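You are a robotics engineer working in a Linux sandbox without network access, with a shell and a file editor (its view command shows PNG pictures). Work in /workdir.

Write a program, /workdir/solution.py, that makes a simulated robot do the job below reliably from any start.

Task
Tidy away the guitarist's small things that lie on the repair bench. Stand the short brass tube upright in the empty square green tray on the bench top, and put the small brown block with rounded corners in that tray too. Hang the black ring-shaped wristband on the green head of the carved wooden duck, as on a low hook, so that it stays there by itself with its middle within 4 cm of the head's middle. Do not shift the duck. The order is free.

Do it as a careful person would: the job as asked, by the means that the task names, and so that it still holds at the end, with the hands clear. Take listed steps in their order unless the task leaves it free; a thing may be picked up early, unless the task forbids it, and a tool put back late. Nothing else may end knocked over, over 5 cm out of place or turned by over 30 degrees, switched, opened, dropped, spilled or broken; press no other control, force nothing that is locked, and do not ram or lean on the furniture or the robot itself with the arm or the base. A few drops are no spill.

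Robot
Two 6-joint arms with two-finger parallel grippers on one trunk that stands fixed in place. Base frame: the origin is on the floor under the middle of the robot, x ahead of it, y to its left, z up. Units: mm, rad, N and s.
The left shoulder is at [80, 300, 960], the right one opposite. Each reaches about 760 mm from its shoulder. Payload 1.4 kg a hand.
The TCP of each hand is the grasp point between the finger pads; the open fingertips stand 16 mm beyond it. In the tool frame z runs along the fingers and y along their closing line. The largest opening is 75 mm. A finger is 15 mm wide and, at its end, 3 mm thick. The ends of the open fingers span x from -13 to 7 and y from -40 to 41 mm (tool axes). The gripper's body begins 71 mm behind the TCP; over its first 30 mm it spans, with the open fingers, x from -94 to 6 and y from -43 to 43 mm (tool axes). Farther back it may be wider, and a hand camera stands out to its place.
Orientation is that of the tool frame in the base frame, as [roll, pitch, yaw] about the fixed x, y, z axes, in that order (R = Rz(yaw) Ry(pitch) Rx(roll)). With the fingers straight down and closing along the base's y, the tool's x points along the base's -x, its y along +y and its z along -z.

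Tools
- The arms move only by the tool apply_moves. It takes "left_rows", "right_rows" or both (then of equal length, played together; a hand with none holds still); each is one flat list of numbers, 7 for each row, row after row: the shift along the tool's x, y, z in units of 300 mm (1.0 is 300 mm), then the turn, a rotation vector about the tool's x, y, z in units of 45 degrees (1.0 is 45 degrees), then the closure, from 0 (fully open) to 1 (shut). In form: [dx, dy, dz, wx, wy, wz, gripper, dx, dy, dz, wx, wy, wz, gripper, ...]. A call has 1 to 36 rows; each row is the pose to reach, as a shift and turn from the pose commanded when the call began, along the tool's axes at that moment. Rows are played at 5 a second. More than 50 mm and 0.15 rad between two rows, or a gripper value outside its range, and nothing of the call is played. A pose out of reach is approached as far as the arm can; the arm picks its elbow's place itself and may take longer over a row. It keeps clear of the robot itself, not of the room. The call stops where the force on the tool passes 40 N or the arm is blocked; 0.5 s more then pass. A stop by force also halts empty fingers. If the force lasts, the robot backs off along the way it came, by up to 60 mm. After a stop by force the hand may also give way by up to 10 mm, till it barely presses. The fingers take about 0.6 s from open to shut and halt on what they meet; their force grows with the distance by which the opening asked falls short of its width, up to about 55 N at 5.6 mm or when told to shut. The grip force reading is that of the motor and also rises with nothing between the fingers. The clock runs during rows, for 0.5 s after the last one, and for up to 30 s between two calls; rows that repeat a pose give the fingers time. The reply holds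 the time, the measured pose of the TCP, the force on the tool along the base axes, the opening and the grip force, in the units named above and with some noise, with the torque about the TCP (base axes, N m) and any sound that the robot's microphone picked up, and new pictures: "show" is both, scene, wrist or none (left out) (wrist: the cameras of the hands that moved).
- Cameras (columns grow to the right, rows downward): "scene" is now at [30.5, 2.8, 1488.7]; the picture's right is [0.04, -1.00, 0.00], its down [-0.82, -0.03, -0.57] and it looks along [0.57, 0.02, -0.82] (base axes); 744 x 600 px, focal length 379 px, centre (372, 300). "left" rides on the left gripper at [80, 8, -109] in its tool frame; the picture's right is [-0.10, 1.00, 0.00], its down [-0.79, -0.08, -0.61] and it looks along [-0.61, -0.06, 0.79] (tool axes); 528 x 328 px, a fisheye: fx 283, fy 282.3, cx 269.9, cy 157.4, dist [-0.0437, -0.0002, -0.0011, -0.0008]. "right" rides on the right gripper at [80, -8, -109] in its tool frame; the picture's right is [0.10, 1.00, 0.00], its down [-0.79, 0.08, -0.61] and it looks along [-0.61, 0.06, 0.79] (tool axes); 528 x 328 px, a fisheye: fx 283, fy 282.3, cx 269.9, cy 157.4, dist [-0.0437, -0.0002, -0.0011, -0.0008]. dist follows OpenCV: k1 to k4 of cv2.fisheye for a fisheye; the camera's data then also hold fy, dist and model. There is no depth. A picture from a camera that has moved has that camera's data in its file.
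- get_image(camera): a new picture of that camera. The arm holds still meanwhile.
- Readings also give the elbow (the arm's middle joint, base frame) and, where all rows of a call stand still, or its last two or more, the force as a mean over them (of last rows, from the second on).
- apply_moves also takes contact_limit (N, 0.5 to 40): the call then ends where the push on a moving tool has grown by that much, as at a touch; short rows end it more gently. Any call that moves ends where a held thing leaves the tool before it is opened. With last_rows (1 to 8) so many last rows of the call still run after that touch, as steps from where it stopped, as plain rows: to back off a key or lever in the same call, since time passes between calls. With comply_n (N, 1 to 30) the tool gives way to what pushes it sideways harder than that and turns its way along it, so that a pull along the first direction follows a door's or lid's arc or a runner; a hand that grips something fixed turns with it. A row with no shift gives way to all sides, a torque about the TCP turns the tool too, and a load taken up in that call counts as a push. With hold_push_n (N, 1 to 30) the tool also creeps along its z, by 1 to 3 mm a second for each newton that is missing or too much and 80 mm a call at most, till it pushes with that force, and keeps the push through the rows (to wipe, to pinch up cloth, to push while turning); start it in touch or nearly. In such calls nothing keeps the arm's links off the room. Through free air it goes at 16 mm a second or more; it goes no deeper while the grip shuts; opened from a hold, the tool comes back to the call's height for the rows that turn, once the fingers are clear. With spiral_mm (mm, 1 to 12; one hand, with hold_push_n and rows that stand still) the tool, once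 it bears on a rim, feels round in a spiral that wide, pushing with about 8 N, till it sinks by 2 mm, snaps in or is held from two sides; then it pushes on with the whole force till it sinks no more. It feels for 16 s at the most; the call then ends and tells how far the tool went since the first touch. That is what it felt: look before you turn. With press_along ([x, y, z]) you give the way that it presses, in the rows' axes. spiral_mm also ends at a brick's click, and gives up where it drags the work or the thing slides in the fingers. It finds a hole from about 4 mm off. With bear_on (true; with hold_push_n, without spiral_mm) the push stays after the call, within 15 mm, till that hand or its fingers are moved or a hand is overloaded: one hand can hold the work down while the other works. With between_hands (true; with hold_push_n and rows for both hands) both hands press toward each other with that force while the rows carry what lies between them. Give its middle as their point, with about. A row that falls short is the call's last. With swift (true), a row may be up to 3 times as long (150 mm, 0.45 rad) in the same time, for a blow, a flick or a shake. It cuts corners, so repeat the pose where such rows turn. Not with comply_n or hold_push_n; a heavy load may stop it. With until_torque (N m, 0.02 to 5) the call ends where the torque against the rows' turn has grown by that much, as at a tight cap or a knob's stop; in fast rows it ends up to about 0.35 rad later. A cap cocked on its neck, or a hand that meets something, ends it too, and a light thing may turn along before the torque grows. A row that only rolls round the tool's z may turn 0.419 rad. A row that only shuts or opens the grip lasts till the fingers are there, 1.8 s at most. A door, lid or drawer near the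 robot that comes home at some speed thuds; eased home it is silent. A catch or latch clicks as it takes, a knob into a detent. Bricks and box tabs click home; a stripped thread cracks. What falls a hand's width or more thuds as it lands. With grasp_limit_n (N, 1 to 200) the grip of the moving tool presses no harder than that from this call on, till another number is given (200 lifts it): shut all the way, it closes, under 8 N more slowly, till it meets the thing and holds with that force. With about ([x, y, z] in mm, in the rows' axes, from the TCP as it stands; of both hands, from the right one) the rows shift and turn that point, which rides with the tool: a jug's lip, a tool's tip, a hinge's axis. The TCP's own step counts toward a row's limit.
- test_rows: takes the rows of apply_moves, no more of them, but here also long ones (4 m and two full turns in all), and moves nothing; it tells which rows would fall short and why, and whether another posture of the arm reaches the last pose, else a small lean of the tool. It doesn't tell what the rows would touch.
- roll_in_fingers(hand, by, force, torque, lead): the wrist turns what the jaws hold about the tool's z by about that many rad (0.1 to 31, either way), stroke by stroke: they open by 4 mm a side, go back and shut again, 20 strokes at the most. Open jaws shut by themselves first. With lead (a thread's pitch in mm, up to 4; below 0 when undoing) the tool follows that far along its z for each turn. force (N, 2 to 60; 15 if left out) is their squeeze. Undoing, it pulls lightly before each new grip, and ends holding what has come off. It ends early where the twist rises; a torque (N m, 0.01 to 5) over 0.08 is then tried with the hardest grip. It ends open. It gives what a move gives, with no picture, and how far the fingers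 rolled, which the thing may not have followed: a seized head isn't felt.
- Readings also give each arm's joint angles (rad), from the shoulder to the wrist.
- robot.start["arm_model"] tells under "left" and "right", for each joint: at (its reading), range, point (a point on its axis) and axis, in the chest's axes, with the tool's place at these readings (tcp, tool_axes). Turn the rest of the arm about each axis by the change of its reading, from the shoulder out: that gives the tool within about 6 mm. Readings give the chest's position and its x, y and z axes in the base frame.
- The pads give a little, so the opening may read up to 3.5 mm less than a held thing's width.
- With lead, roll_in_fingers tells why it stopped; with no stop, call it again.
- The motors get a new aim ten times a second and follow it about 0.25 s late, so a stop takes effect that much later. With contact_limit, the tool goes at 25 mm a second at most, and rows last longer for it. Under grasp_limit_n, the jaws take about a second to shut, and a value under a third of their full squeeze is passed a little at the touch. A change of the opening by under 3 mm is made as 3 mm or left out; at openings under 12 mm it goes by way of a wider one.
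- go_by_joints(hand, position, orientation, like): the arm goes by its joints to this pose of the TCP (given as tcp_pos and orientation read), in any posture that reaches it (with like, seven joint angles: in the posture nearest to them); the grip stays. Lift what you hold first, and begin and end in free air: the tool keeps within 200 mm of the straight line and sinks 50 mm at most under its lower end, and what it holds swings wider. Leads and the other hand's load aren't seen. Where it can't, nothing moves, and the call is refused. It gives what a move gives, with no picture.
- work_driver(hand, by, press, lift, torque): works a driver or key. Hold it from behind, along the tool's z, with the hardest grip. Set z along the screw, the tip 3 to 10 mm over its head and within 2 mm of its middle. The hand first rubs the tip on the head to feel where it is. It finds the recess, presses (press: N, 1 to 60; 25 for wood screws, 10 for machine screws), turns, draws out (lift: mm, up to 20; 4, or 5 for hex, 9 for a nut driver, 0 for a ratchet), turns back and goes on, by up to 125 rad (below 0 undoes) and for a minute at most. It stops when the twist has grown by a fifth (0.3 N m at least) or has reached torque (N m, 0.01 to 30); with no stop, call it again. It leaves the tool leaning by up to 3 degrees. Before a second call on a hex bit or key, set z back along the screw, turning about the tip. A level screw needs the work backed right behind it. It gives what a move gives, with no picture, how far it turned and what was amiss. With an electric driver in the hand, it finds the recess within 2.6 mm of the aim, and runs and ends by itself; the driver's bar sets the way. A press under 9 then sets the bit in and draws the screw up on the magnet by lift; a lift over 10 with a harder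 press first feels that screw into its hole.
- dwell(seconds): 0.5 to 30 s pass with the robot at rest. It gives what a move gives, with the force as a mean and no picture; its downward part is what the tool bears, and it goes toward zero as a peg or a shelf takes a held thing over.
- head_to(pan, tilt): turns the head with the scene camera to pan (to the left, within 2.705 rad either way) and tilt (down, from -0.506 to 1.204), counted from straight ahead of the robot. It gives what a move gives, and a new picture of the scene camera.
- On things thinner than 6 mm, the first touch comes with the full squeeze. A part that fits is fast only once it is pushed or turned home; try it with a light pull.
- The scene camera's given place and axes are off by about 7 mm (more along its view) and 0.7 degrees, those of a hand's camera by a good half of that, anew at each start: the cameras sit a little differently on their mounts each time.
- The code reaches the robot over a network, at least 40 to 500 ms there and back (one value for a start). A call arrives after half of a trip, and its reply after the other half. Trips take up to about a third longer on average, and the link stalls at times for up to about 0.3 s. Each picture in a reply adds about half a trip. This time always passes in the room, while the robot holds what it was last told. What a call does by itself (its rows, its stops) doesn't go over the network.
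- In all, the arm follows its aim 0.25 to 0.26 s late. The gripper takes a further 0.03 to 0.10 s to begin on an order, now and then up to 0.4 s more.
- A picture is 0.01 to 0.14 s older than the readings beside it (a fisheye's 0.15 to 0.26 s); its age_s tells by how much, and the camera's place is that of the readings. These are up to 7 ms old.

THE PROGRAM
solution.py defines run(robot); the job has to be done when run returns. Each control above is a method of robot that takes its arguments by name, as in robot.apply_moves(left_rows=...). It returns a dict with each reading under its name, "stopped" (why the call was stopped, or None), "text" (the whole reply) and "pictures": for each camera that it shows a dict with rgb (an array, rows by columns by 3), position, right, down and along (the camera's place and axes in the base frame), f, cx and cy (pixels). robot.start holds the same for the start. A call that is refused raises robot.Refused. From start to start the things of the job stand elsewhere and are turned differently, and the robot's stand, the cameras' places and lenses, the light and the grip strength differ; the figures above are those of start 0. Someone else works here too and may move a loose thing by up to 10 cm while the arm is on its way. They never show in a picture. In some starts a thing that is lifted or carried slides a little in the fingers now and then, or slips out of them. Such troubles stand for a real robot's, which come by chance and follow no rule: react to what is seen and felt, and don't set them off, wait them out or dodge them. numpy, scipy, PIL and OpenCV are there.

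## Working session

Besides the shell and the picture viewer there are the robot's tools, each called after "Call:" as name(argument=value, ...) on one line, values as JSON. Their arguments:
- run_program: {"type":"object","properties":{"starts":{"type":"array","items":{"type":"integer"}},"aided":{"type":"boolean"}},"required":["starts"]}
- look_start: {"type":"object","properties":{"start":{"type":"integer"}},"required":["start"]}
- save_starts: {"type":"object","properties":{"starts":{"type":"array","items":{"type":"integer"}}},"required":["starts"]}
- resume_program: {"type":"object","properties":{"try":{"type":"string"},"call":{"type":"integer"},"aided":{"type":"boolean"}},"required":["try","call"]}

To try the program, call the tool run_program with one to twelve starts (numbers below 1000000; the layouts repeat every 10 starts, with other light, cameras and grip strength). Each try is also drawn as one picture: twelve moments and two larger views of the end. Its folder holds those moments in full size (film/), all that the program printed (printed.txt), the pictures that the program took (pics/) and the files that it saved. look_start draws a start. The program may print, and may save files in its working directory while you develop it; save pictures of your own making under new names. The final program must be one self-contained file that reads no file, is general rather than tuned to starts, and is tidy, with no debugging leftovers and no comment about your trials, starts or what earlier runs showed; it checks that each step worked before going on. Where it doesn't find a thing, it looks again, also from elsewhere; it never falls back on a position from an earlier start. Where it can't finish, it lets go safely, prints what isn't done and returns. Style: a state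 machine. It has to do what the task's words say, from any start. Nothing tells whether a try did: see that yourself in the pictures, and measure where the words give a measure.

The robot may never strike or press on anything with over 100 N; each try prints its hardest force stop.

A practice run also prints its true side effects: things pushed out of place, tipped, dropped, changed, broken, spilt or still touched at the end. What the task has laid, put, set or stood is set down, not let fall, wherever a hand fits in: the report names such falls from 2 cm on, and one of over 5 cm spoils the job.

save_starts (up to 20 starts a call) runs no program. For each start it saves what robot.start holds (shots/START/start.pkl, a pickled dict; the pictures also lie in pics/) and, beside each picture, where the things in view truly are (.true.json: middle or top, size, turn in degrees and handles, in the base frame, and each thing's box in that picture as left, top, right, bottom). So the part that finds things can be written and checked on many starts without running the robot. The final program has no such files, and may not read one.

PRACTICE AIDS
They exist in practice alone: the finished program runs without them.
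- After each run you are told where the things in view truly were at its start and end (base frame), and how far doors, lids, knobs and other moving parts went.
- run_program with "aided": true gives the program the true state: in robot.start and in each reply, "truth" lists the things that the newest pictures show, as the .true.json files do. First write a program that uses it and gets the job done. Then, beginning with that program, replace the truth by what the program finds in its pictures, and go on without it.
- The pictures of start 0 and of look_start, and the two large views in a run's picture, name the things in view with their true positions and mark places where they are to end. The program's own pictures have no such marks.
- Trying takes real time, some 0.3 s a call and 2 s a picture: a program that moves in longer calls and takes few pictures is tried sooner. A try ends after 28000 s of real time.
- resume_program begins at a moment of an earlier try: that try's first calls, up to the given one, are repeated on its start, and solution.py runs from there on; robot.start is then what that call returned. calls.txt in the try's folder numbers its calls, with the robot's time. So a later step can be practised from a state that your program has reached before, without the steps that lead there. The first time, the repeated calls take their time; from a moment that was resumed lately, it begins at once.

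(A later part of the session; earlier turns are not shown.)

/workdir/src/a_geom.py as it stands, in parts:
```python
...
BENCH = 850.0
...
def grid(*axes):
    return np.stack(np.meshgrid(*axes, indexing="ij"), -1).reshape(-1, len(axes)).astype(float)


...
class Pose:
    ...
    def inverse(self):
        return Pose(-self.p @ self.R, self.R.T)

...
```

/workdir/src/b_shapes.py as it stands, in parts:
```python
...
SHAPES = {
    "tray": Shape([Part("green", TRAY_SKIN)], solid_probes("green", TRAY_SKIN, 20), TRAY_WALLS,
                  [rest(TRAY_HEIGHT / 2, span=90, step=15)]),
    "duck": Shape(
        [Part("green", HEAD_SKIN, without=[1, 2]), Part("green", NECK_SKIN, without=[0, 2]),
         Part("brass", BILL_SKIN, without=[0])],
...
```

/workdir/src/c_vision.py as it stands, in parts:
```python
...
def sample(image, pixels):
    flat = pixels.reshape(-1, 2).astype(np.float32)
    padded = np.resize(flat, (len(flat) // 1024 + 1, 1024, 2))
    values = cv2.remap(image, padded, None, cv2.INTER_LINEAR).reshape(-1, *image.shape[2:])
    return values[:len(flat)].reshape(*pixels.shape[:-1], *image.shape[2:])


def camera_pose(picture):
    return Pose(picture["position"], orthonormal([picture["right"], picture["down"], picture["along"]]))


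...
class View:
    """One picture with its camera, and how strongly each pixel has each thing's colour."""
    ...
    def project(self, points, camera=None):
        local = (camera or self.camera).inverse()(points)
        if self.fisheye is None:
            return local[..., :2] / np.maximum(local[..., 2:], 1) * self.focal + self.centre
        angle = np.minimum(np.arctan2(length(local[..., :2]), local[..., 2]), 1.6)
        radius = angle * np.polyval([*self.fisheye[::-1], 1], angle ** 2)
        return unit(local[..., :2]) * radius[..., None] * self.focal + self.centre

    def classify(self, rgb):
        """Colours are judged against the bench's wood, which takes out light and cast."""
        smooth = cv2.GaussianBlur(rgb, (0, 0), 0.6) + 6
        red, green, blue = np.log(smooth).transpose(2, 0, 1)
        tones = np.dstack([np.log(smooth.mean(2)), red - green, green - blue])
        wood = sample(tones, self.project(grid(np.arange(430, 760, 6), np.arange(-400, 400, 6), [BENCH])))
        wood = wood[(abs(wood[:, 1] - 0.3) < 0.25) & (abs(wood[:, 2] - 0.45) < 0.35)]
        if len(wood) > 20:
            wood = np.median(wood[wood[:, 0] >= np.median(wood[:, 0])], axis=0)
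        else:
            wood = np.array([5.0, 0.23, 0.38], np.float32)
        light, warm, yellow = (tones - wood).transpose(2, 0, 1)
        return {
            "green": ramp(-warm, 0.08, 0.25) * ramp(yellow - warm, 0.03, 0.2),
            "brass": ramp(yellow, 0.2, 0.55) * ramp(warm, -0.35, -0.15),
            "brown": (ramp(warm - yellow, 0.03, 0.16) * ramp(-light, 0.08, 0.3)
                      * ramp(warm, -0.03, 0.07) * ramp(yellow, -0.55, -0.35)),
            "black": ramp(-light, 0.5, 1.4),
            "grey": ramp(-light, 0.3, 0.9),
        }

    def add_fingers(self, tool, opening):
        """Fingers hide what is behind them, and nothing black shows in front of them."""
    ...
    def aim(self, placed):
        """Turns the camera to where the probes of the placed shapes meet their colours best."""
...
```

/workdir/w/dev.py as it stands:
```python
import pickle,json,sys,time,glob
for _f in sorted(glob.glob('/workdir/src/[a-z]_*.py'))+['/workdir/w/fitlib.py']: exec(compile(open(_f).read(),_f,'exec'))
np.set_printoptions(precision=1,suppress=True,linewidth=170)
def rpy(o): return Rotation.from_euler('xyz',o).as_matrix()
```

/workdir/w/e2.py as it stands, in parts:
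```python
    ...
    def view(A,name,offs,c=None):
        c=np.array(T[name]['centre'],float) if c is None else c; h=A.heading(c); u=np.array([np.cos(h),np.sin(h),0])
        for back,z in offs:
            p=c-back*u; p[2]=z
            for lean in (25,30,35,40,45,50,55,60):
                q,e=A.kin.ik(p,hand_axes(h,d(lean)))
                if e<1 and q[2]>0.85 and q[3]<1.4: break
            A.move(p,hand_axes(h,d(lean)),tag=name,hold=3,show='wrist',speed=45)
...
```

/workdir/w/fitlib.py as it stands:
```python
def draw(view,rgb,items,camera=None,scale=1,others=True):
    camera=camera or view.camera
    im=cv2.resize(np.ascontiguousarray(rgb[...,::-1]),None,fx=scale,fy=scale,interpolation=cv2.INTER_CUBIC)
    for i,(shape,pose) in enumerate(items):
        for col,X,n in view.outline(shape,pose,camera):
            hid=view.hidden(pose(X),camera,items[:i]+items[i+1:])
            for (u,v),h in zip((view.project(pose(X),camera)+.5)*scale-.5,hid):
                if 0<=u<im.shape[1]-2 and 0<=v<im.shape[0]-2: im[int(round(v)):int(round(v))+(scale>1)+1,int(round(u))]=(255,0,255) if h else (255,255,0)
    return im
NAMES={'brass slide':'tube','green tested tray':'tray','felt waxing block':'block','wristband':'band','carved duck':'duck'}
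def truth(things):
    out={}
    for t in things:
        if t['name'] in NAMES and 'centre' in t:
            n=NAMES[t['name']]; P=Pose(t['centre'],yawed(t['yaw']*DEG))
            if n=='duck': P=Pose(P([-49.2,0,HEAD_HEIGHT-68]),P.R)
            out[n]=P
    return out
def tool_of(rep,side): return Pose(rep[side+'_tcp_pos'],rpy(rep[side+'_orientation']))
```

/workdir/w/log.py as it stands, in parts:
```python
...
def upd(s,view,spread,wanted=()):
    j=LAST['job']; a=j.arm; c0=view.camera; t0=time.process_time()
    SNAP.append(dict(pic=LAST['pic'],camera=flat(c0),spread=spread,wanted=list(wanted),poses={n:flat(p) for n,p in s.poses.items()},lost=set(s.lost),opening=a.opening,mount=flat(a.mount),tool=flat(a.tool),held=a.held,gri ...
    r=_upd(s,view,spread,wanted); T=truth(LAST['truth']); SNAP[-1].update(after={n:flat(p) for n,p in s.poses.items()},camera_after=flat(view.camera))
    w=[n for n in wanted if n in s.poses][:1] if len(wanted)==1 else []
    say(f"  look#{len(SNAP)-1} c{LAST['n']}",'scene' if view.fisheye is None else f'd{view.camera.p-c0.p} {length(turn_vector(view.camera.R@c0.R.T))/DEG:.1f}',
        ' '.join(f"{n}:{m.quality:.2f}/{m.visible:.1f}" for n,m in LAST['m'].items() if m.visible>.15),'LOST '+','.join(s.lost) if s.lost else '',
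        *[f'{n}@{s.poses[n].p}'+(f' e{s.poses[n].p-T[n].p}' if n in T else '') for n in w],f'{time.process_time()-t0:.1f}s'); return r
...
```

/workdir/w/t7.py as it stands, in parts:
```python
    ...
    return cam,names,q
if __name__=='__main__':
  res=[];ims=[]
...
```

```bash
cd /workdir && cat runs/011_start0/log.txt | cut -c1-230 | head -150
```

```text
    0 SURVEY cNone
   10   look#0 c6 scene tray:0.91/1.0 duck:0.60/1.0 band:0.82/1.0 block:0.64/1.0 tube:0.67/1.0  1.4s
   10 CHOOSE c6
   10   plan block right block risk 0.13 open 65 at [ 461.4 -205.2  867.6] lean 40 head -45 4.0s  
   10 APPROACH c6
   22   look#1 c10 d[ 9.2 -2.5  5.6] 1.3 tray:0.84/1.0 duck:0.57/0.9 band:0.88/1.0 block:0.77/0.6 tube:0.79/1.0  0.1s
   22 CHOOSE c10
   22   plan block right block risk 0.13 open 65 at [ 461.1 -205.2  868. ] lean 36 head -45 4.1s  
   22 APPROACH c10
   35   look#2 c14 d[ 9.   3.2 -4.2] 3.8 tray:0.81/0.9 band:0.87/0.9 block:0.56/1.0 tube:0.84/0.9  block@[ 459.8 -210.7  865. ] e[ 7.8 -6.7  0. ] 0.1s
   39   look#3 c17 d[ 1.3  0.9 -2.8] 0.2 tray:0.75/0.7 band:0.75/0.3 block:0.43/1.0 tube:0.79/0.8  block@[ 461.4 -210.3  865. ] e[ 9.4 -6.3  0. ] 3.0s
   47   look#4 c22 d[ 0.4 -0.6 -0.5] 0.3 tray:0.75/0.7 band:0.78/0.4 block:0.44/1.0 tube:0.78/0.8  block@[ 461.6 -210.   865. ] e[ 9.6 -6.   0. ] 3.1s
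   55   look#5 c26 d[ 1.5  0.6 -1.4] 0.4 tray:0.80/0.4 band:0.64/0.3 block:0.31/1.0 tube:0.80/0.5  block@[ 461.9 -208.5  865. ] e[ 9.9 -4.5  0. ] 3.1s
   55 GRASP c26
   61 LIFT c27
   64     grip [ 2.7  0.4 -1.1] d [ 1.2  0.4 -1.7] [-0.5  0.1 -0. ]  w34.6 at [ 461.3 -206.6  895.6] tilt0 ([453.0, -203.0, 894.0], 0)
   64   look#6 c30 d[-0.6  0.1 -0.2] 0.2 tray:0.78/0.5 band:0.78/0.4 tube:0.80/0.8  0.1s
   64 CARRY c30
   71     grip [ 2.7  0.4 -1.1] d [0. 0. 0.] [0. 0. 0.] SAME w34.6 at [ 645.8 -273.2  941.4] tilt0 ([631.0, -272.0, 935.0], 4)
   71   look#7 c34 d[-0.7  1.4  0.4] 2.9 tray:0.78/0.5 band:0.80/0.3 tube:0.77/1.0  tray@[ 634.5 -269.9  875. ] e[14.5  0.1  0. ] 0.1s
   76     grip [11.2 -0.   6.7] d [ 8.5 -0.4  7.7] [0.4 1.4 0.1]  w34.6 at [ 648.8 -270.9  867.9] tilt1 ([638.0, -274.0, 876.0], 1)
   76   look#8 c38 d[ 0.9 -2.2 -1.5] 1.0 tray:0.58/0.6 tube:0.79/0.6  tray@[ 632.9 -268.5  875. ] e[12.9  1.5  0. ] 0.1s
   78   plan block right tray risk 0.40 open 55 at [ 649.6 -274.   868.8] lean 37 head 3 0.8s err [-2.8  3.5 71.7]
   78 CARRY c39
   83     grip [11.2 -0.   6.7] d [0. 0. 0.] [0. 0. 0.] SAME w34.6 at [ 650.9 -267.2  942.6] tilt0 ([640.0, -269.0, 954.0], 1)
   83   look#9 c44 d[-1.  -2.4  1.2] 0.2 tray:0.82/0.4 band:0.76/0.2 tube:0.78/1.0  tray@[ 635.1 -270.9  875. ] e[15.1 -0.9  0. ] 0.1s
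   91     grip [11.2 -0.   6.7] d [0. 0. 0.] [0. 0. 0.] SAME w34.6 at [ 651.5 -270.6  879.2] tilt0 ([642.0, -269.0, 888.0], 1)
   91   look#10 c50 d[-0.7 -1.2 -2. ] 0.4 tray:0.65/0.6 tube:0.87/0.8  tray@[ 631.4 -271.9  875. ] e[11.4 -1.9  0. ] 0.1s
   99     grip [11.2 -0.   6.7] d [0. 0. 0.] [0. 0. 0.] SAME w34.6 at [ 648.8 -271.5  880.5] tilt0 ([640.0, -269.0, 893.0], 1)
   99   look#11 c58 d[-0.3 -0.6  1.2] 0.1 tray:0.64/0.5 tube:0.88/1.0  tray@[ 631.2 -272.3  875. ] e[11.2 -2.3  0. ] 0.1s
  103     grip [11.2 -0.   6.7] d [0. 0. 0.] [0. 0. 0.] SAME w34.6 at [ 648.3 -272.4  867.9] tilt0 ([639.0, -269.0, 879.0], 1)
  103   look#12 c61 d[-0.2  0.2  0.1] 0.3 tray:0.61/0.6 tube:0.82/0.7  tray@[ 630.5 -273.1  875. ] e[10.5 -3.1  0. ] 0.1s
  103   plan block right tray risk 0.29 open 55 at [ 654.6 -267.7  880.2] lean 38 head 3 1.2s err [-1.8 -4.4 -0.2]
  103 RELEASE c61
  107   look#13 c64 d[-0.5 -0.4  0.6] 0.2 tray:0.83/0.5 tube:0.78/1.0 block:0.70/0.6  block@[ 649.5 -271.2  868. ] e[10.5 -3.2 -1. ] 0.1s
  107 CHOOSE c64
  107   plan tube right tube risk 0.10 open 55 at [664.1 -57.4 892. ] lean 48 head 22 1.4s  
  107 APPROACH c64
  115   look#14 c68 d[-0.3 -4.7 -3.1] 0.8 tray:0.79/0.2 band:0.77/0.3 tube:0.80/1.0 block:0.24/0.2  tube@[663.5 -57.5 880. ] e[ 9.5 -0.5  0. ] 0.1s
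  120   look#15 c72 d[-1.5 -1.  -1.1] 0.7 tray:0.75/0.2 band:0.59/0.5 tube:0.81/1.0  tube@[663.6 -56.9 880. ] e[9.6 0.1 0. ] 0.1s
  124   look#16 c75 d[1.1 0.6 0.5] 0.6 tray:0.72/0.2 band:0.64/0.8 tube:0.70/1.0  tube@[662.8 -57.3 880. ] e[ 8.8 -0.3  0. ] 0.1s
  124 GRASP c75
  127 LIFT c76
  131     grip [ 9.9 -0.5  3. ] d [-0.5 -0.5 -0.8] [-0.7  1.  -2.2]  w23.8 at [661.4 -57.1 909.1] tilt2 ([652.0, -56.0, 908.0], 1)
  131   look#17 c80 d[-0.6  0.7 -0.1] 0.2 tray:0.77/0.2 band:0.59/0.4  0.1s
  131 CARRY c80
  141     grip [10.1 -0.6  2.7] d [ 0.3 -0.1 -0.4] [-1.6  0.1 -1.1]  w23.8 at [ 600.9 -289.6  956.2] tilt0 ([593.0, -282.0, 957.0], 2)
  141   look#18 c87 d[0.8 3.5 1. ] 1.6 tray:0.85/0.5 band:0.90/1.0 block:0.35/0.9  tray@[ 631.1 -272.   875. ] e[11.1 -2.   0. ] 0.1s
  145     grip [10.1 -0.6  2.7] d [0. 0. 0.] [0. 0. 0.] SAME w23.8 at [ 601.3 -290.   895. ] tilt0 ([593.0, -287.0, 895.0], 1)
  145   look#19 c90 d[-0.2 -0.2 -1.7] 0.3 tray:0.63/0.9 band:0.90/0.8  tray@[ 630.1 -272.   875. ] e[10.1 -2.   0. ] 0.1s
  149     grip [10.1 -0.6  2.7] d [0. 0. 0.] [0. 0. 0.] SAME w23.8 at [ 601.3 -289.6  883.1] tilt0 ([593.0, -286.0, 884.0], 1)
  149   look#20 c93 d[ 0.8  1.  -0.9] 0.2 tray:0.57/0.8 band:0.89/0.8  tray@[ 629.4 -272.3  875. ] e[ 9.4 -2.3  0. ] 0.1s
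  149   plan tube right tray risk 0.49 open 44 at [ 605.9 -288.   892.4] lean 49 head 16 0.6s err [ 0.6  0.9 -0.3]
  149 RELEASE c93
  154   look#21 c97 d[-1.5  0.5  1.7] 0.4 tray:0.86/0.6 band:0.89/1.0 LOST block,tube tube@[ 602.1 -288.7  883. ] e[ 9.1 -2.7 -1. ] 4.5s
  154 CHOOSE c97
  154   plan tube right tray risk 0.49 open 44 at [ 605.9 -288.   892.4] lean 49 head 16 0.0s  
  154 SURVEY c97
  165   look#22 c100 scene tray:0.91/1.0 duck:0.57/1.0 band:0.82/1.0 block:0.55/0.3 LOST tube 2.6s
  169   look#23 c101 scene tray:0.92/1.0 duck:0.57/1.0 band:0.83/1.0 block:0.55/0.3 tube:0.46/1.0  2.5s
  169 CHOOSE c101
  169   plan band left band risk 0.25 open 34 at [593.6  -8.4 867.2] lean 44 head -18 9.1s  
  169 APPROACH c101
  187   look#24 c105 d[ 4.6 -1.8  0.8] 1.5 tray:0.86/0.7 duck:0.47/0.9 band:0.91/1.0  0.1s
  187 CHOOSE c105
  187   plan band left band risk 0.25 open 34 at [593.7  -7.9 867.2] lean 44 head -18 9.3s  
  187 APPROACH c105
  204   look#25 c109 d[-0.5 -1.7 -4.1] 0.6 tray:0.79/1.0 band:0.89/1.0  band@[588.9 -40.1 857. ] e[ 8.9 -0.1  0. ] 0.1s
  210   look#26 c113 d[ 0.6 -0.8  0. ] 0.2 tray:0.72/1.0 band:0.89/1.0  band@[589.3 -40.7 857. ] e[ 9.3 -0.7  0. ] 0.1s
  213   look#27 c116 d[ 1.4 -1.8 -0.7] 0.2 tray:0.67/1.0 band:0.82/0.9  band@[589.7 -43.5 857. ] e[ 9.7 -3.5  0. ] 0.1s
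  213 GRASP c116
  216 LIFT c117
  221     grip [  1.9 -31.   10.4] d [-1.4  1.5  0.9] [ 0.5 -0.2 -0.4]  w5.4 at [592.3 -40.5 890.5] tilt1 ([583.0, -36.0, 890.0], 1)
  221   look#28 c122 d[-0.8  2.5  0. ] 0.1 tray:0.72/1.0  0.1s
  221 CARRY c122
  228     grip [  2.1 -30.5   9.5] d [ 0.2  0.4 -0.8] [-0.  -0.3  0.2]  w5.4 at [ 536.1  153.  1010.7] tilt17 ([530.0, 148.0, 1016.0], 17)
  228   look#29 c126 d[ 0.9 -1.8  5.7] 0.7 tray:0.88/0.6 duck:0.64/0.6  duck@[522.2 152.3 965.3] e[8.4 2.3 0. ] 0.1s
  232     grip [  2.  -30.9  10.1] d [-0.1 -0.4  0.5] [ 0.3  0.3 -0.1]  w5.4 at [532.3 154.3 994.7] tilt18 ([524.0, 153.0, 993.0], 18)
  232   look#30 c130 d[ 0.2 -0.3  0.8] 0.1 tray:0.88/0.6 duck:0.51/0.6  duck@[521.8 151.5 965.3] e[8.  1.5 0. ] 1.4s
  237     grip [  1.9 -30.9  10.1] d [-0.  0.  0.] [ 0.  -0.1 -0. ]  w5.4 at [526.2 155.3 976.9] tilt18 ([518.0, 156.0, 974.0], 18)
  237   look#31 c133 d[ 1.1 -0.3 -0.8] 0.2 tray:0.87/0.6 duck:0.44/0.8  duck@[522.2 150.2 965.3] e[8.4 0.2 0. ] 1.4s
  242     grip [  1.7 -30.8   9.9] d [-0.2  0.  -0.2] [ 0.2 -0.4 -0.2]  w5.4 at [521.6 151.9 962.2] tilt17 ([513.0, 153.0, 960.0], 18)
  242   look#32 c137 d[ 0.2 -0.1  0.2] 0.2 tray:0.85/0.6 duck:0.51/0.7  duck@[522.7 149.8 965.3] e[ 8.9 -0.2  0. ] 1.3s
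  242   plan band left duck risk 0.62 open 13 at [519.2 183.7 973. ] lean 26 head -1 4.4s err [ 0.2 -1.1 -0. ]
  242 RELEASE c137
  248   look#33 c140 d[-0.5 -1.4 -0.1] 0.3 tray:0.88/0.6 duck:0.57/0.6 block:0.03/0.2 band:0.57/0.7  band@[520.6 152.6 955.9] e[9.6 0.6 1.9] 0.1s
  248 CHOOSE c140
  248   plan tube left tube risk 0.09 open 55 at [373.3 191.1 867.2] lean 44 head -4 12.0s  
  248 APPROACH c140
  269   look#34 c146 d[-0.1  2.1 -1.1] 0.3 tray:0.85/0.9 duck:0.40/0.8 tube:0.53/0.4 band:0.77/0.7  tube@[ 630.6 -322.6  883. ] e[ 37.6 -36.6  -1. ] 1.2s
  269 CHOOSE c146
  269   plan tube left tube risk 0.09 open 55 at [373.3 191.1 867.2] lean 44 head -4 0.3s  
  269 SURVEY c146
  277   look#35 c150 scene tray:0.90/1.0 duck:0.57/0.8 block:0.56/0.3 band:0.57/0.7 LOST tube 0.7s
  279   look#36 c151 scene tray:0.91/1.0 duck:0.56/0.8 block:0.57/0.3 tube:0.48/1.0 band:0.55/0.7  3.3s
  279 CHOOSE c151
  279   plan tube left tube risk 0.09 open 55 at [373.2 191.6 867.2] lean 44 head -4 11.5s  
  279 APPROACH c151
  301   look#37 c155 d[ 0.4  0.8 -0.7] 0.1 tray:0.86/0.9 duck:0.38/0.8 tube:0.60/0.4 band:0.77/0.7  tube@[ 628.7 -321.3  883. ] e[ 35.7 -35.3  -1. ] 1.2s
  301 CHOOSE c155
  301   plan tube left tube risk 0.09 open 55 at [373.2 191.6 867.2] lean 44 head -4 0.3s  
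  301 SURVEY c155
  309   look#38 c159 scene tray:0.92/1.0 duck:0.54/0.8 block:0.52/0.3 band:0.57/0.7 LOST tube 3.5s
  314   look#39 c160 scene tray:0.92/1.0 duck:0.53/0.8 block:0.57/0.3 tube:0.45/1.0 band:0.53/0.7  1.7s
  314 CHOOSE c160
  314   plan tube left tube risk 0.09 open 55 at [373.2 190.9 867.2] lean 44 head -5 12.4s  
  314 APPROACH c160
  335   look#40 c164 d[ 0.1  0.5 -0.1] 0.1 tray:0.86/0.9 duck:0.41/0.8 tube:0.56/0.4 band:0.79/0.8  tube@[ 621.5 -311.9  883. ] e[ 28.5 -25.9  -1. ] 1.3s
  335 CHOOSE c164
  335   plan tube left tube risk 0.09 open 55 at [373.2 190.9 867.2] lean 44 head -5 0.3s  
  335 SURVEY c164
  343   look#41 c168 scene tray:0.90/1.0 duck:0.55/0.9 block:0.56/0.3 band:0.60/0.7 LOST tube 2.9s
  348   look#42 c169 scene tray:0.92/1.0 duck:0.54/0.8 block:0.56/0.3 tube:0.42/1.0 band:0.55/0.7  1.9s
  348 CHOOSE c169
  348   plan tube left tube risk 0.09 open 55 at [373.4 191.9 867.2] lean 44 head -4 12.9s  
  348 APPROACH c169
  369   look#43 c173 d[ 0.5  0.4 -0. ] 0.1 tray:0.85/0.9 duck:0.39/0.8 tube:0.56/0.4 band:0.77/0.7  tube@[ 629.2 -321.   883. ] e[ 36.2 -35.   -1. ] 1.4s
  369 CHOOSE c173
  369   plan tube left tube risk 0.09 open 55 at [373.4 191.9 867.2] lean 44 head -4 0.3s  
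  369 SURVEY c173
  378   look#44 c177 scene tray:0.92/1.0 duck:0.56/0.8 block:0.56/0.3 band:0.56/0.7 LOST tube 0.7s
  380   look#45 c178 scene tray:0.92/1.0 duck:0.56/0.9 block:0.57/0.3 tube:0.45/1.0 band:0.53/0.7  0.9s
  380 CHOOSE c178
  380   plan tube left tube risk 0.09 open 55 at [373.2 191.  867.2] lean 44 head -5 12.8s  
  380 APPROACH c178
  400   look#46 c182 d[-0.2  0.2 -0.4] 0.1 tray:0.87/0.9 duck:0.40/0.8 tube:0.61/0.4 band:0.80/0.8  tube@[ 617.8 -307.6  883. ] e[ 24.8 -21.6  -1. ] 1.4s
  400 CHOOSE c182
  400   plan tube left tube risk 0.09 open 55 at [373.2 191.  867.2] lean 44 head -5 0.3s  
  400 SURVEY c182
  409   look#47 c186 scene tray:0.91/1.0 duck:0.55/0.8 block:0.60/0.3 band:0.57/0.7 LOST tube 0.7s
  411   look#48 c187 scene tray:0.92/1.0 duck:0.54/0.9 block:0.61/0.4 tube:0.45/1.0 band:0.54/0.7  1.8s
  411 CHOOSE c187
  411   plan tube left tube risk 0.09 open 55 at [373.1 191.9 867.2] lean 44 head -3 12.7s  
  411 APPROACH c187
  432   look#49 c191 d[0.5 0.1 0.3] 0.1 tray:0.85/0.9 duck:0.36/0.8 tube:0.51/0.4 band:0.76/0.7  tube@[ 633.2 -327.3  883. ] e[ 40.2 -41.3  -1. ] 1.2s
  432 CHOOSE c191
  432   plan tube left tube risk 0.09 open 55 at [373.1 191.9 867.2] lean 44 head -3 0.3s  
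  432 SURVEY c191
  440   look#50 c195 scene tray:0.92/1.0 duck:0.55/0.8 block:0.58/0.3 band:0.57/0.7 LOST tube 1.6s
  444   look#51 c196 scene tray:0.92/1.0 duck:0.55/0.9 block:0.57/0.3 tube:0.46/1.0 band:0.53/0.7  1.8s
  444 CHOOSE c196
  444   plan tube left tube risk 0.09 open 55 at [373.3 191.9 867.2] lean 44 head -4 12.5s  
  444 APPROACH c196
  465   look#52 c200 d[0.2 0.1 0.1] 0.0 tray:0.85/0.9 duck:0.36/0.8 tube:0.57/0.4 band:0.79/0.7  tube@[ 629.2 -322.7  883. ] e[ 36.2 -36.7  -1. ] 1.3s
  465 CHOOSE c200
  465   plan tube left tube risk 0.09 open 55 at [373.3 191.9 867.2] lean 44 head -4 0.3s  
  465 SURVEY c200
  473   look#53 c204 scene tray:0.91/1.0 duck:0.56/0.8 block:0.56/0.3 band:0.57/0.7 LOST tube 0.7s
  475   look#54 c205 scene tray:0.92/1.0 duck:0.55/0.8 block:0.56/0.3 tube:0.46/1.0 band:0.56/0.7  0.7s
  475 CHOOSE c205
```

View /workdir/runs/011_start0/film.png

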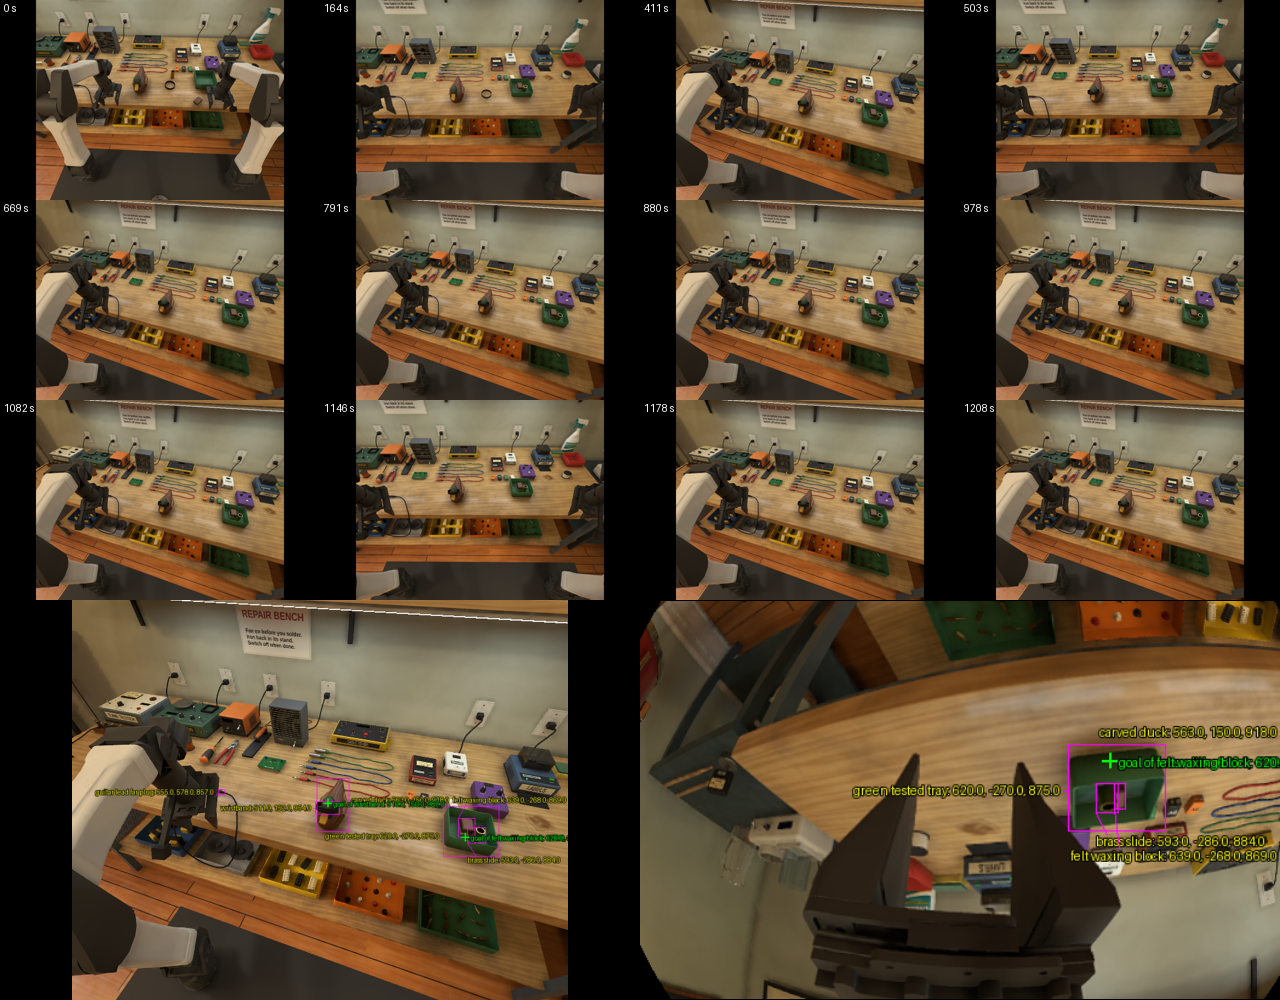

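```bash
cd /workdir && cat > w/snap.py <<'EOF'
# usage: python3 w/snap.py RUNDIR cols scale idx[:crop-on-name] ...   (overlay of poses after the look)
exec(open('/workdir/w/dev.py').read())
def P(t): return None if t is None else Pose(*t)
def load(d): return pickle.load(open(d+'/snap.pkl','rb'))
def mkview(s,after=False):
    v=View(s['pic'],P(s['camera_after'] if after else s['camera']))
    if v.fisheye is not None:
        if after and s['mount'] is not None: tool=v.camera@P(s['mount']).inverse()
        else: tool=P(s['tool'])
        if s['mount'] is not None: v.add_fingers(tool,s['opening'])
    return v
def render(s,scale=1,crop=None,size=(130,100),overlay=True,colour=None):
    v=mkview(s,True); items=[(SHAPES[n],P(p)) for n,p in s['after'].items()]
    if s['held'] and v.fisheye is not None: items.append((SHAPES[s['held']],v.camera@P(s['mount']).inverse()@P(s['grip'])))
    rgb=s['pic']['rgb']
    if colour: rgb=np.repeat((v.colours[colour]*255).astype(np.uint8)[...,None],3,2)
    im=draw(v,rgb,items if overlay else [],scale=scale)
    if crop:
        T=truth(s['truth'])
        c=v.project((T[crop] if crop in T else P(s['after'][crop])).p)*scale
        w,h=size[0]*scale,size[1]*scale
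        im=cv2.getRectSubPix(im,(int(w),int(h)),(float(round(c[0])),float(round(c[1]))))
    elif v.fisheye is None: im=cv2.resize(im[int(110*scale):int(438*scale),int(108*scale):int(636*scale)],(int(528*scale),int(328*scale)))
    if v.fisheye is not None: im=im[::-1,::-1].copy()
    return im
def sheet(ims,cols,out='/workdir/w/sheet.png'):
    while len(ims)%cols: ims.append(np.zeros_like(ims[0]))
    cv2.imwrite(out,np.vstack([np.hstack(ims[i:i+cols]) for i in range(0,len(ims),cols)]))
if __name__=='__main__':
    S=load(sys.argv[1]); cols=int(sys.argv[2]); sc=float(sys.argv[3]); ims=[]
    for a in sys.argv[4:]:
        f=a.split(':')+['','']; i=int(f[0])
        im=render(S[i],sc,f[1] or None,overlay=f[2]=='' ,colour=f[2] if f[2] not in ('','-') else None)
        cv2.putText(im,a,(4,14),0,0.5,(255,255,255),1); ims.append(im)
    sheet(ims,cols)
EOF
python3 w/snap.py runs/011_start0 4 2.5 18:tray:- 19:tray:- 20:tray:- 21:tray:- 22:tray:- 23:tray:- 34:tray:- 35:tray:- 18:tray:brass 21:tray:brass 22:tray:brass 34:tray:brass
```

```text
(no output)
```

View /workdir/w/sheet.png

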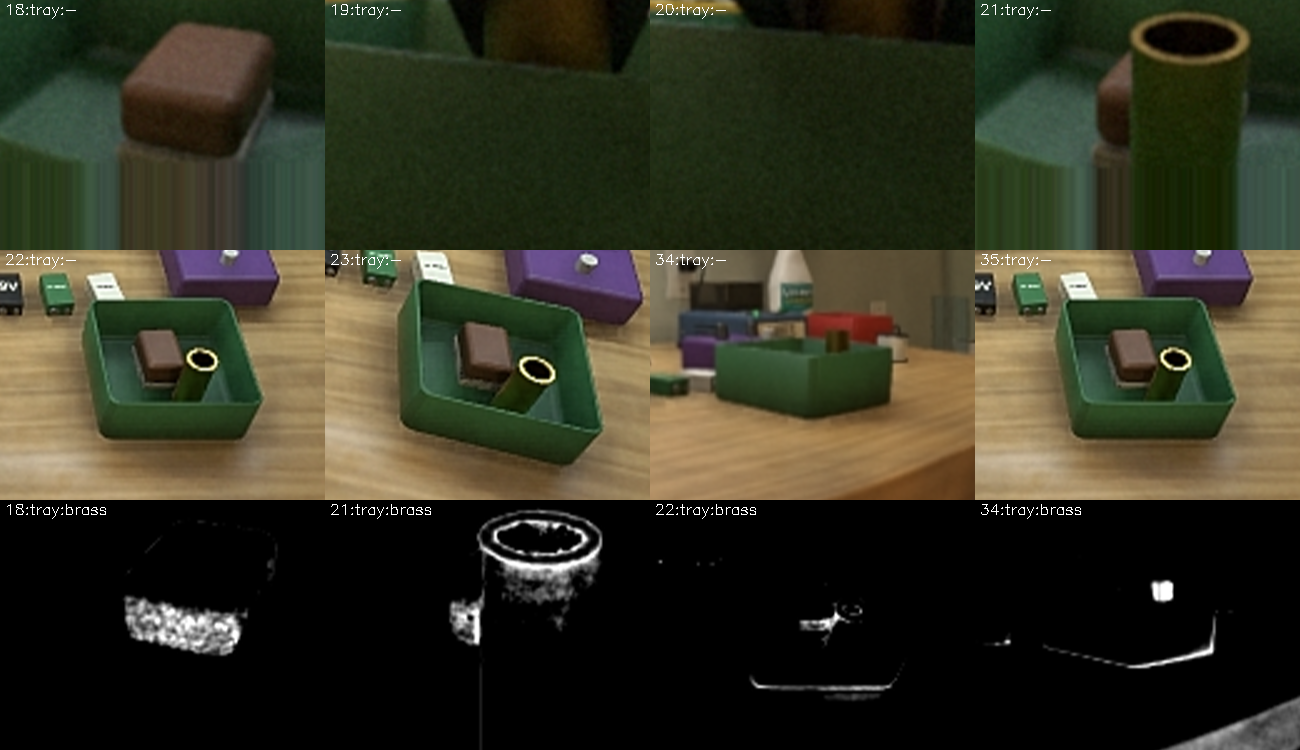

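```bash
cd /workdir && python3 - <<'EOF'
import re
s=open('src/c_vision.py').read()
s=s.replace("light, warm, yellow = (tones - wood).transpose(2, 0, 1)","light, warm, yellow = (tones - wood).transpose(2, 0, 1)")
EOF
cat > w/tones.py <<'EOF'
import sys; sys.argv_=sys.argv; __name__='x'
exec(open('/workdir/w/snap.py').read())
def tones(view,rgb,off=6):
    smooth = cv2.GaussianBlur(rgb.astype(np.float32), (0, 0), 0.6) + off
    red, green, blue = np.log(smooth).transpose(2, 0, 1)
    t = np.dstack([np.log(smooth.mean(2)), red - green, green - blue])
    wood = sample(t, view.project(grid(np.arange(430, 760, 6), np.arange(-400, 400, 6), [BENCH])))
    wood = wood[(abs(wood[:, 1] - 0.3) < 0.25) & (abs(wood[:, 2] - 0.45) < 0.35)]
    wood = np.median(wood[wood[:, 0] >= np.median(wood[:, 0])], axis=0) if len(wood)>20 else np.array([5,.23,.38],np.float32)
    return t-wood,wood
EOF
cat > w/t1.py <<'EOF'
exec(open('/workdir/w/tones.py').read())
S=load('runs/011_start0'); ims=[]
for i in (18,20,21,22,23,34):
    s=S[i]; v=mkview(s,True); t,w=tones(v,s['pic']['rgb']); print(i,np.round(w,2).tolist())
    row=[s['pic']['rgb'][...,::-1]]+[cv2.applyColorMap(np.clip((t[...,k]-c)/r*127+128,0,255).astype(np.uint8),cv2.COLORMAP_TURBO) for k,c,r in ((0,-1,1.5),(1,0,1),(2,0,1))]
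    for im in row:
        if v.fisheye is None:
            c=v.project(truth(s['truth'])['tray'].p); im=cv2.resize(cv2.getRectSubPix(np.ascontiguousarray(im),(132,82),tuple(map(float,c))),(352,218),interpolation=cv2.INTER_CUBIC)
        else: im=cv2.resize(im[::-1,::-1],(352,218),interpolation=cv2.INTER_AREA)
        ims.append(im)
sheet(ims,4)
EOF
python3 w/t1.py
```

```text
18 [5.050000190734863, 0.17000000178813934, 0.30000001192092896]
20 [5.019999980926514, 0.1599999964237213, 0.25]
21 [5.139999866485596, 0.17000000178813934, 0.30000001192092896]
22 [5.010000228881836, 0.15000000596046448, 0.3499999940395355]
23 [5.010000228881836, 0.15000000596046448, 0.3499999940395355]
34 [4.940000057220459, 0.20999999344348907, 0.3700000047683716]
```

View /workdir/w/sheet.png

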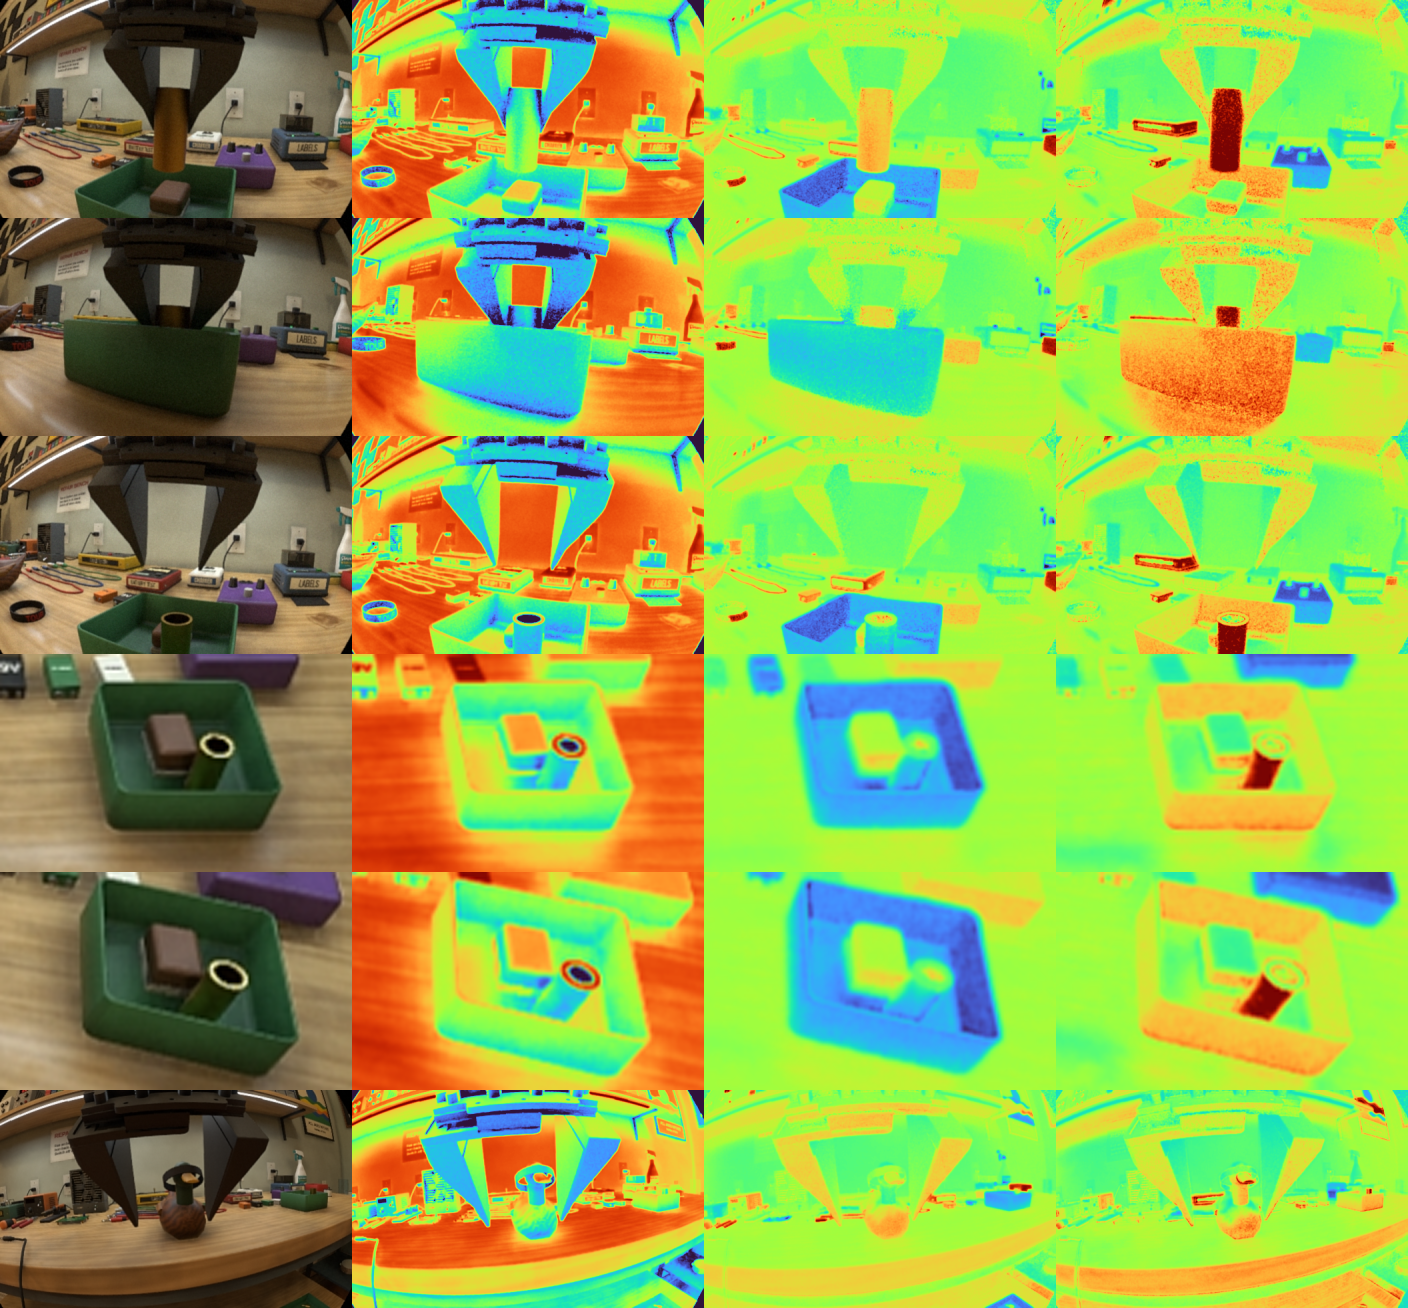

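```bash
cd /workdir && ls shots/0 shots/0/pics | head -20 && cat > w/t2.py <<'EOF'
exec(open('/workdir/w/tones.py').read())
ims=[]
for st in range(5,15):
    L=pickle.load(open(f'runs/004_start{st}/log.pkl','rb'))
    k=0
    for tag,side,cp,cR,rep in L:
        for cam,pic in rep.get('pictures',{}).items():
            T=truth(rep['truth'])
            if 'tube' not in T or 'duck' not in T: continue
            if cam!='scene' and k>=2: continue
            if cam=='scene' and k>=1: continue
            k+=1
            v=View(pic,camera_pose(pic))
            if cam!='scene': v.aim([(SHAPES[n],p) for n,p in T.items()])
            t,w=tones(v,pic['rgb'])
            for n in ('tube','duck'):
                c=v.project(T[n].p)
                for im in [pic['rgb'][...,::-1],cv2.applyColorMap(np.clip(t[...,2]*127+64,0,255).astype(np.uint8),cv2.COLORMAP_TURBO)]:
                    ims.append(cv2.resize(cv2.getRectSubPix(np.ascontiguousarray(im),(60,60),tuple(map(float,c))),(150,150),interpolation=cv2.INTER_CUBIC))
sheet(ims,8)
EOF
python3 w/t2.py
```

```text
shots/0:
pics
start.pkl

shots/0/pics:
000_left.json
000_left.png
000_left.true.json
000_right.json
000_right.png
000_right.true.json
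000_scene.json
000_scene.png
000_scene.true.json
```

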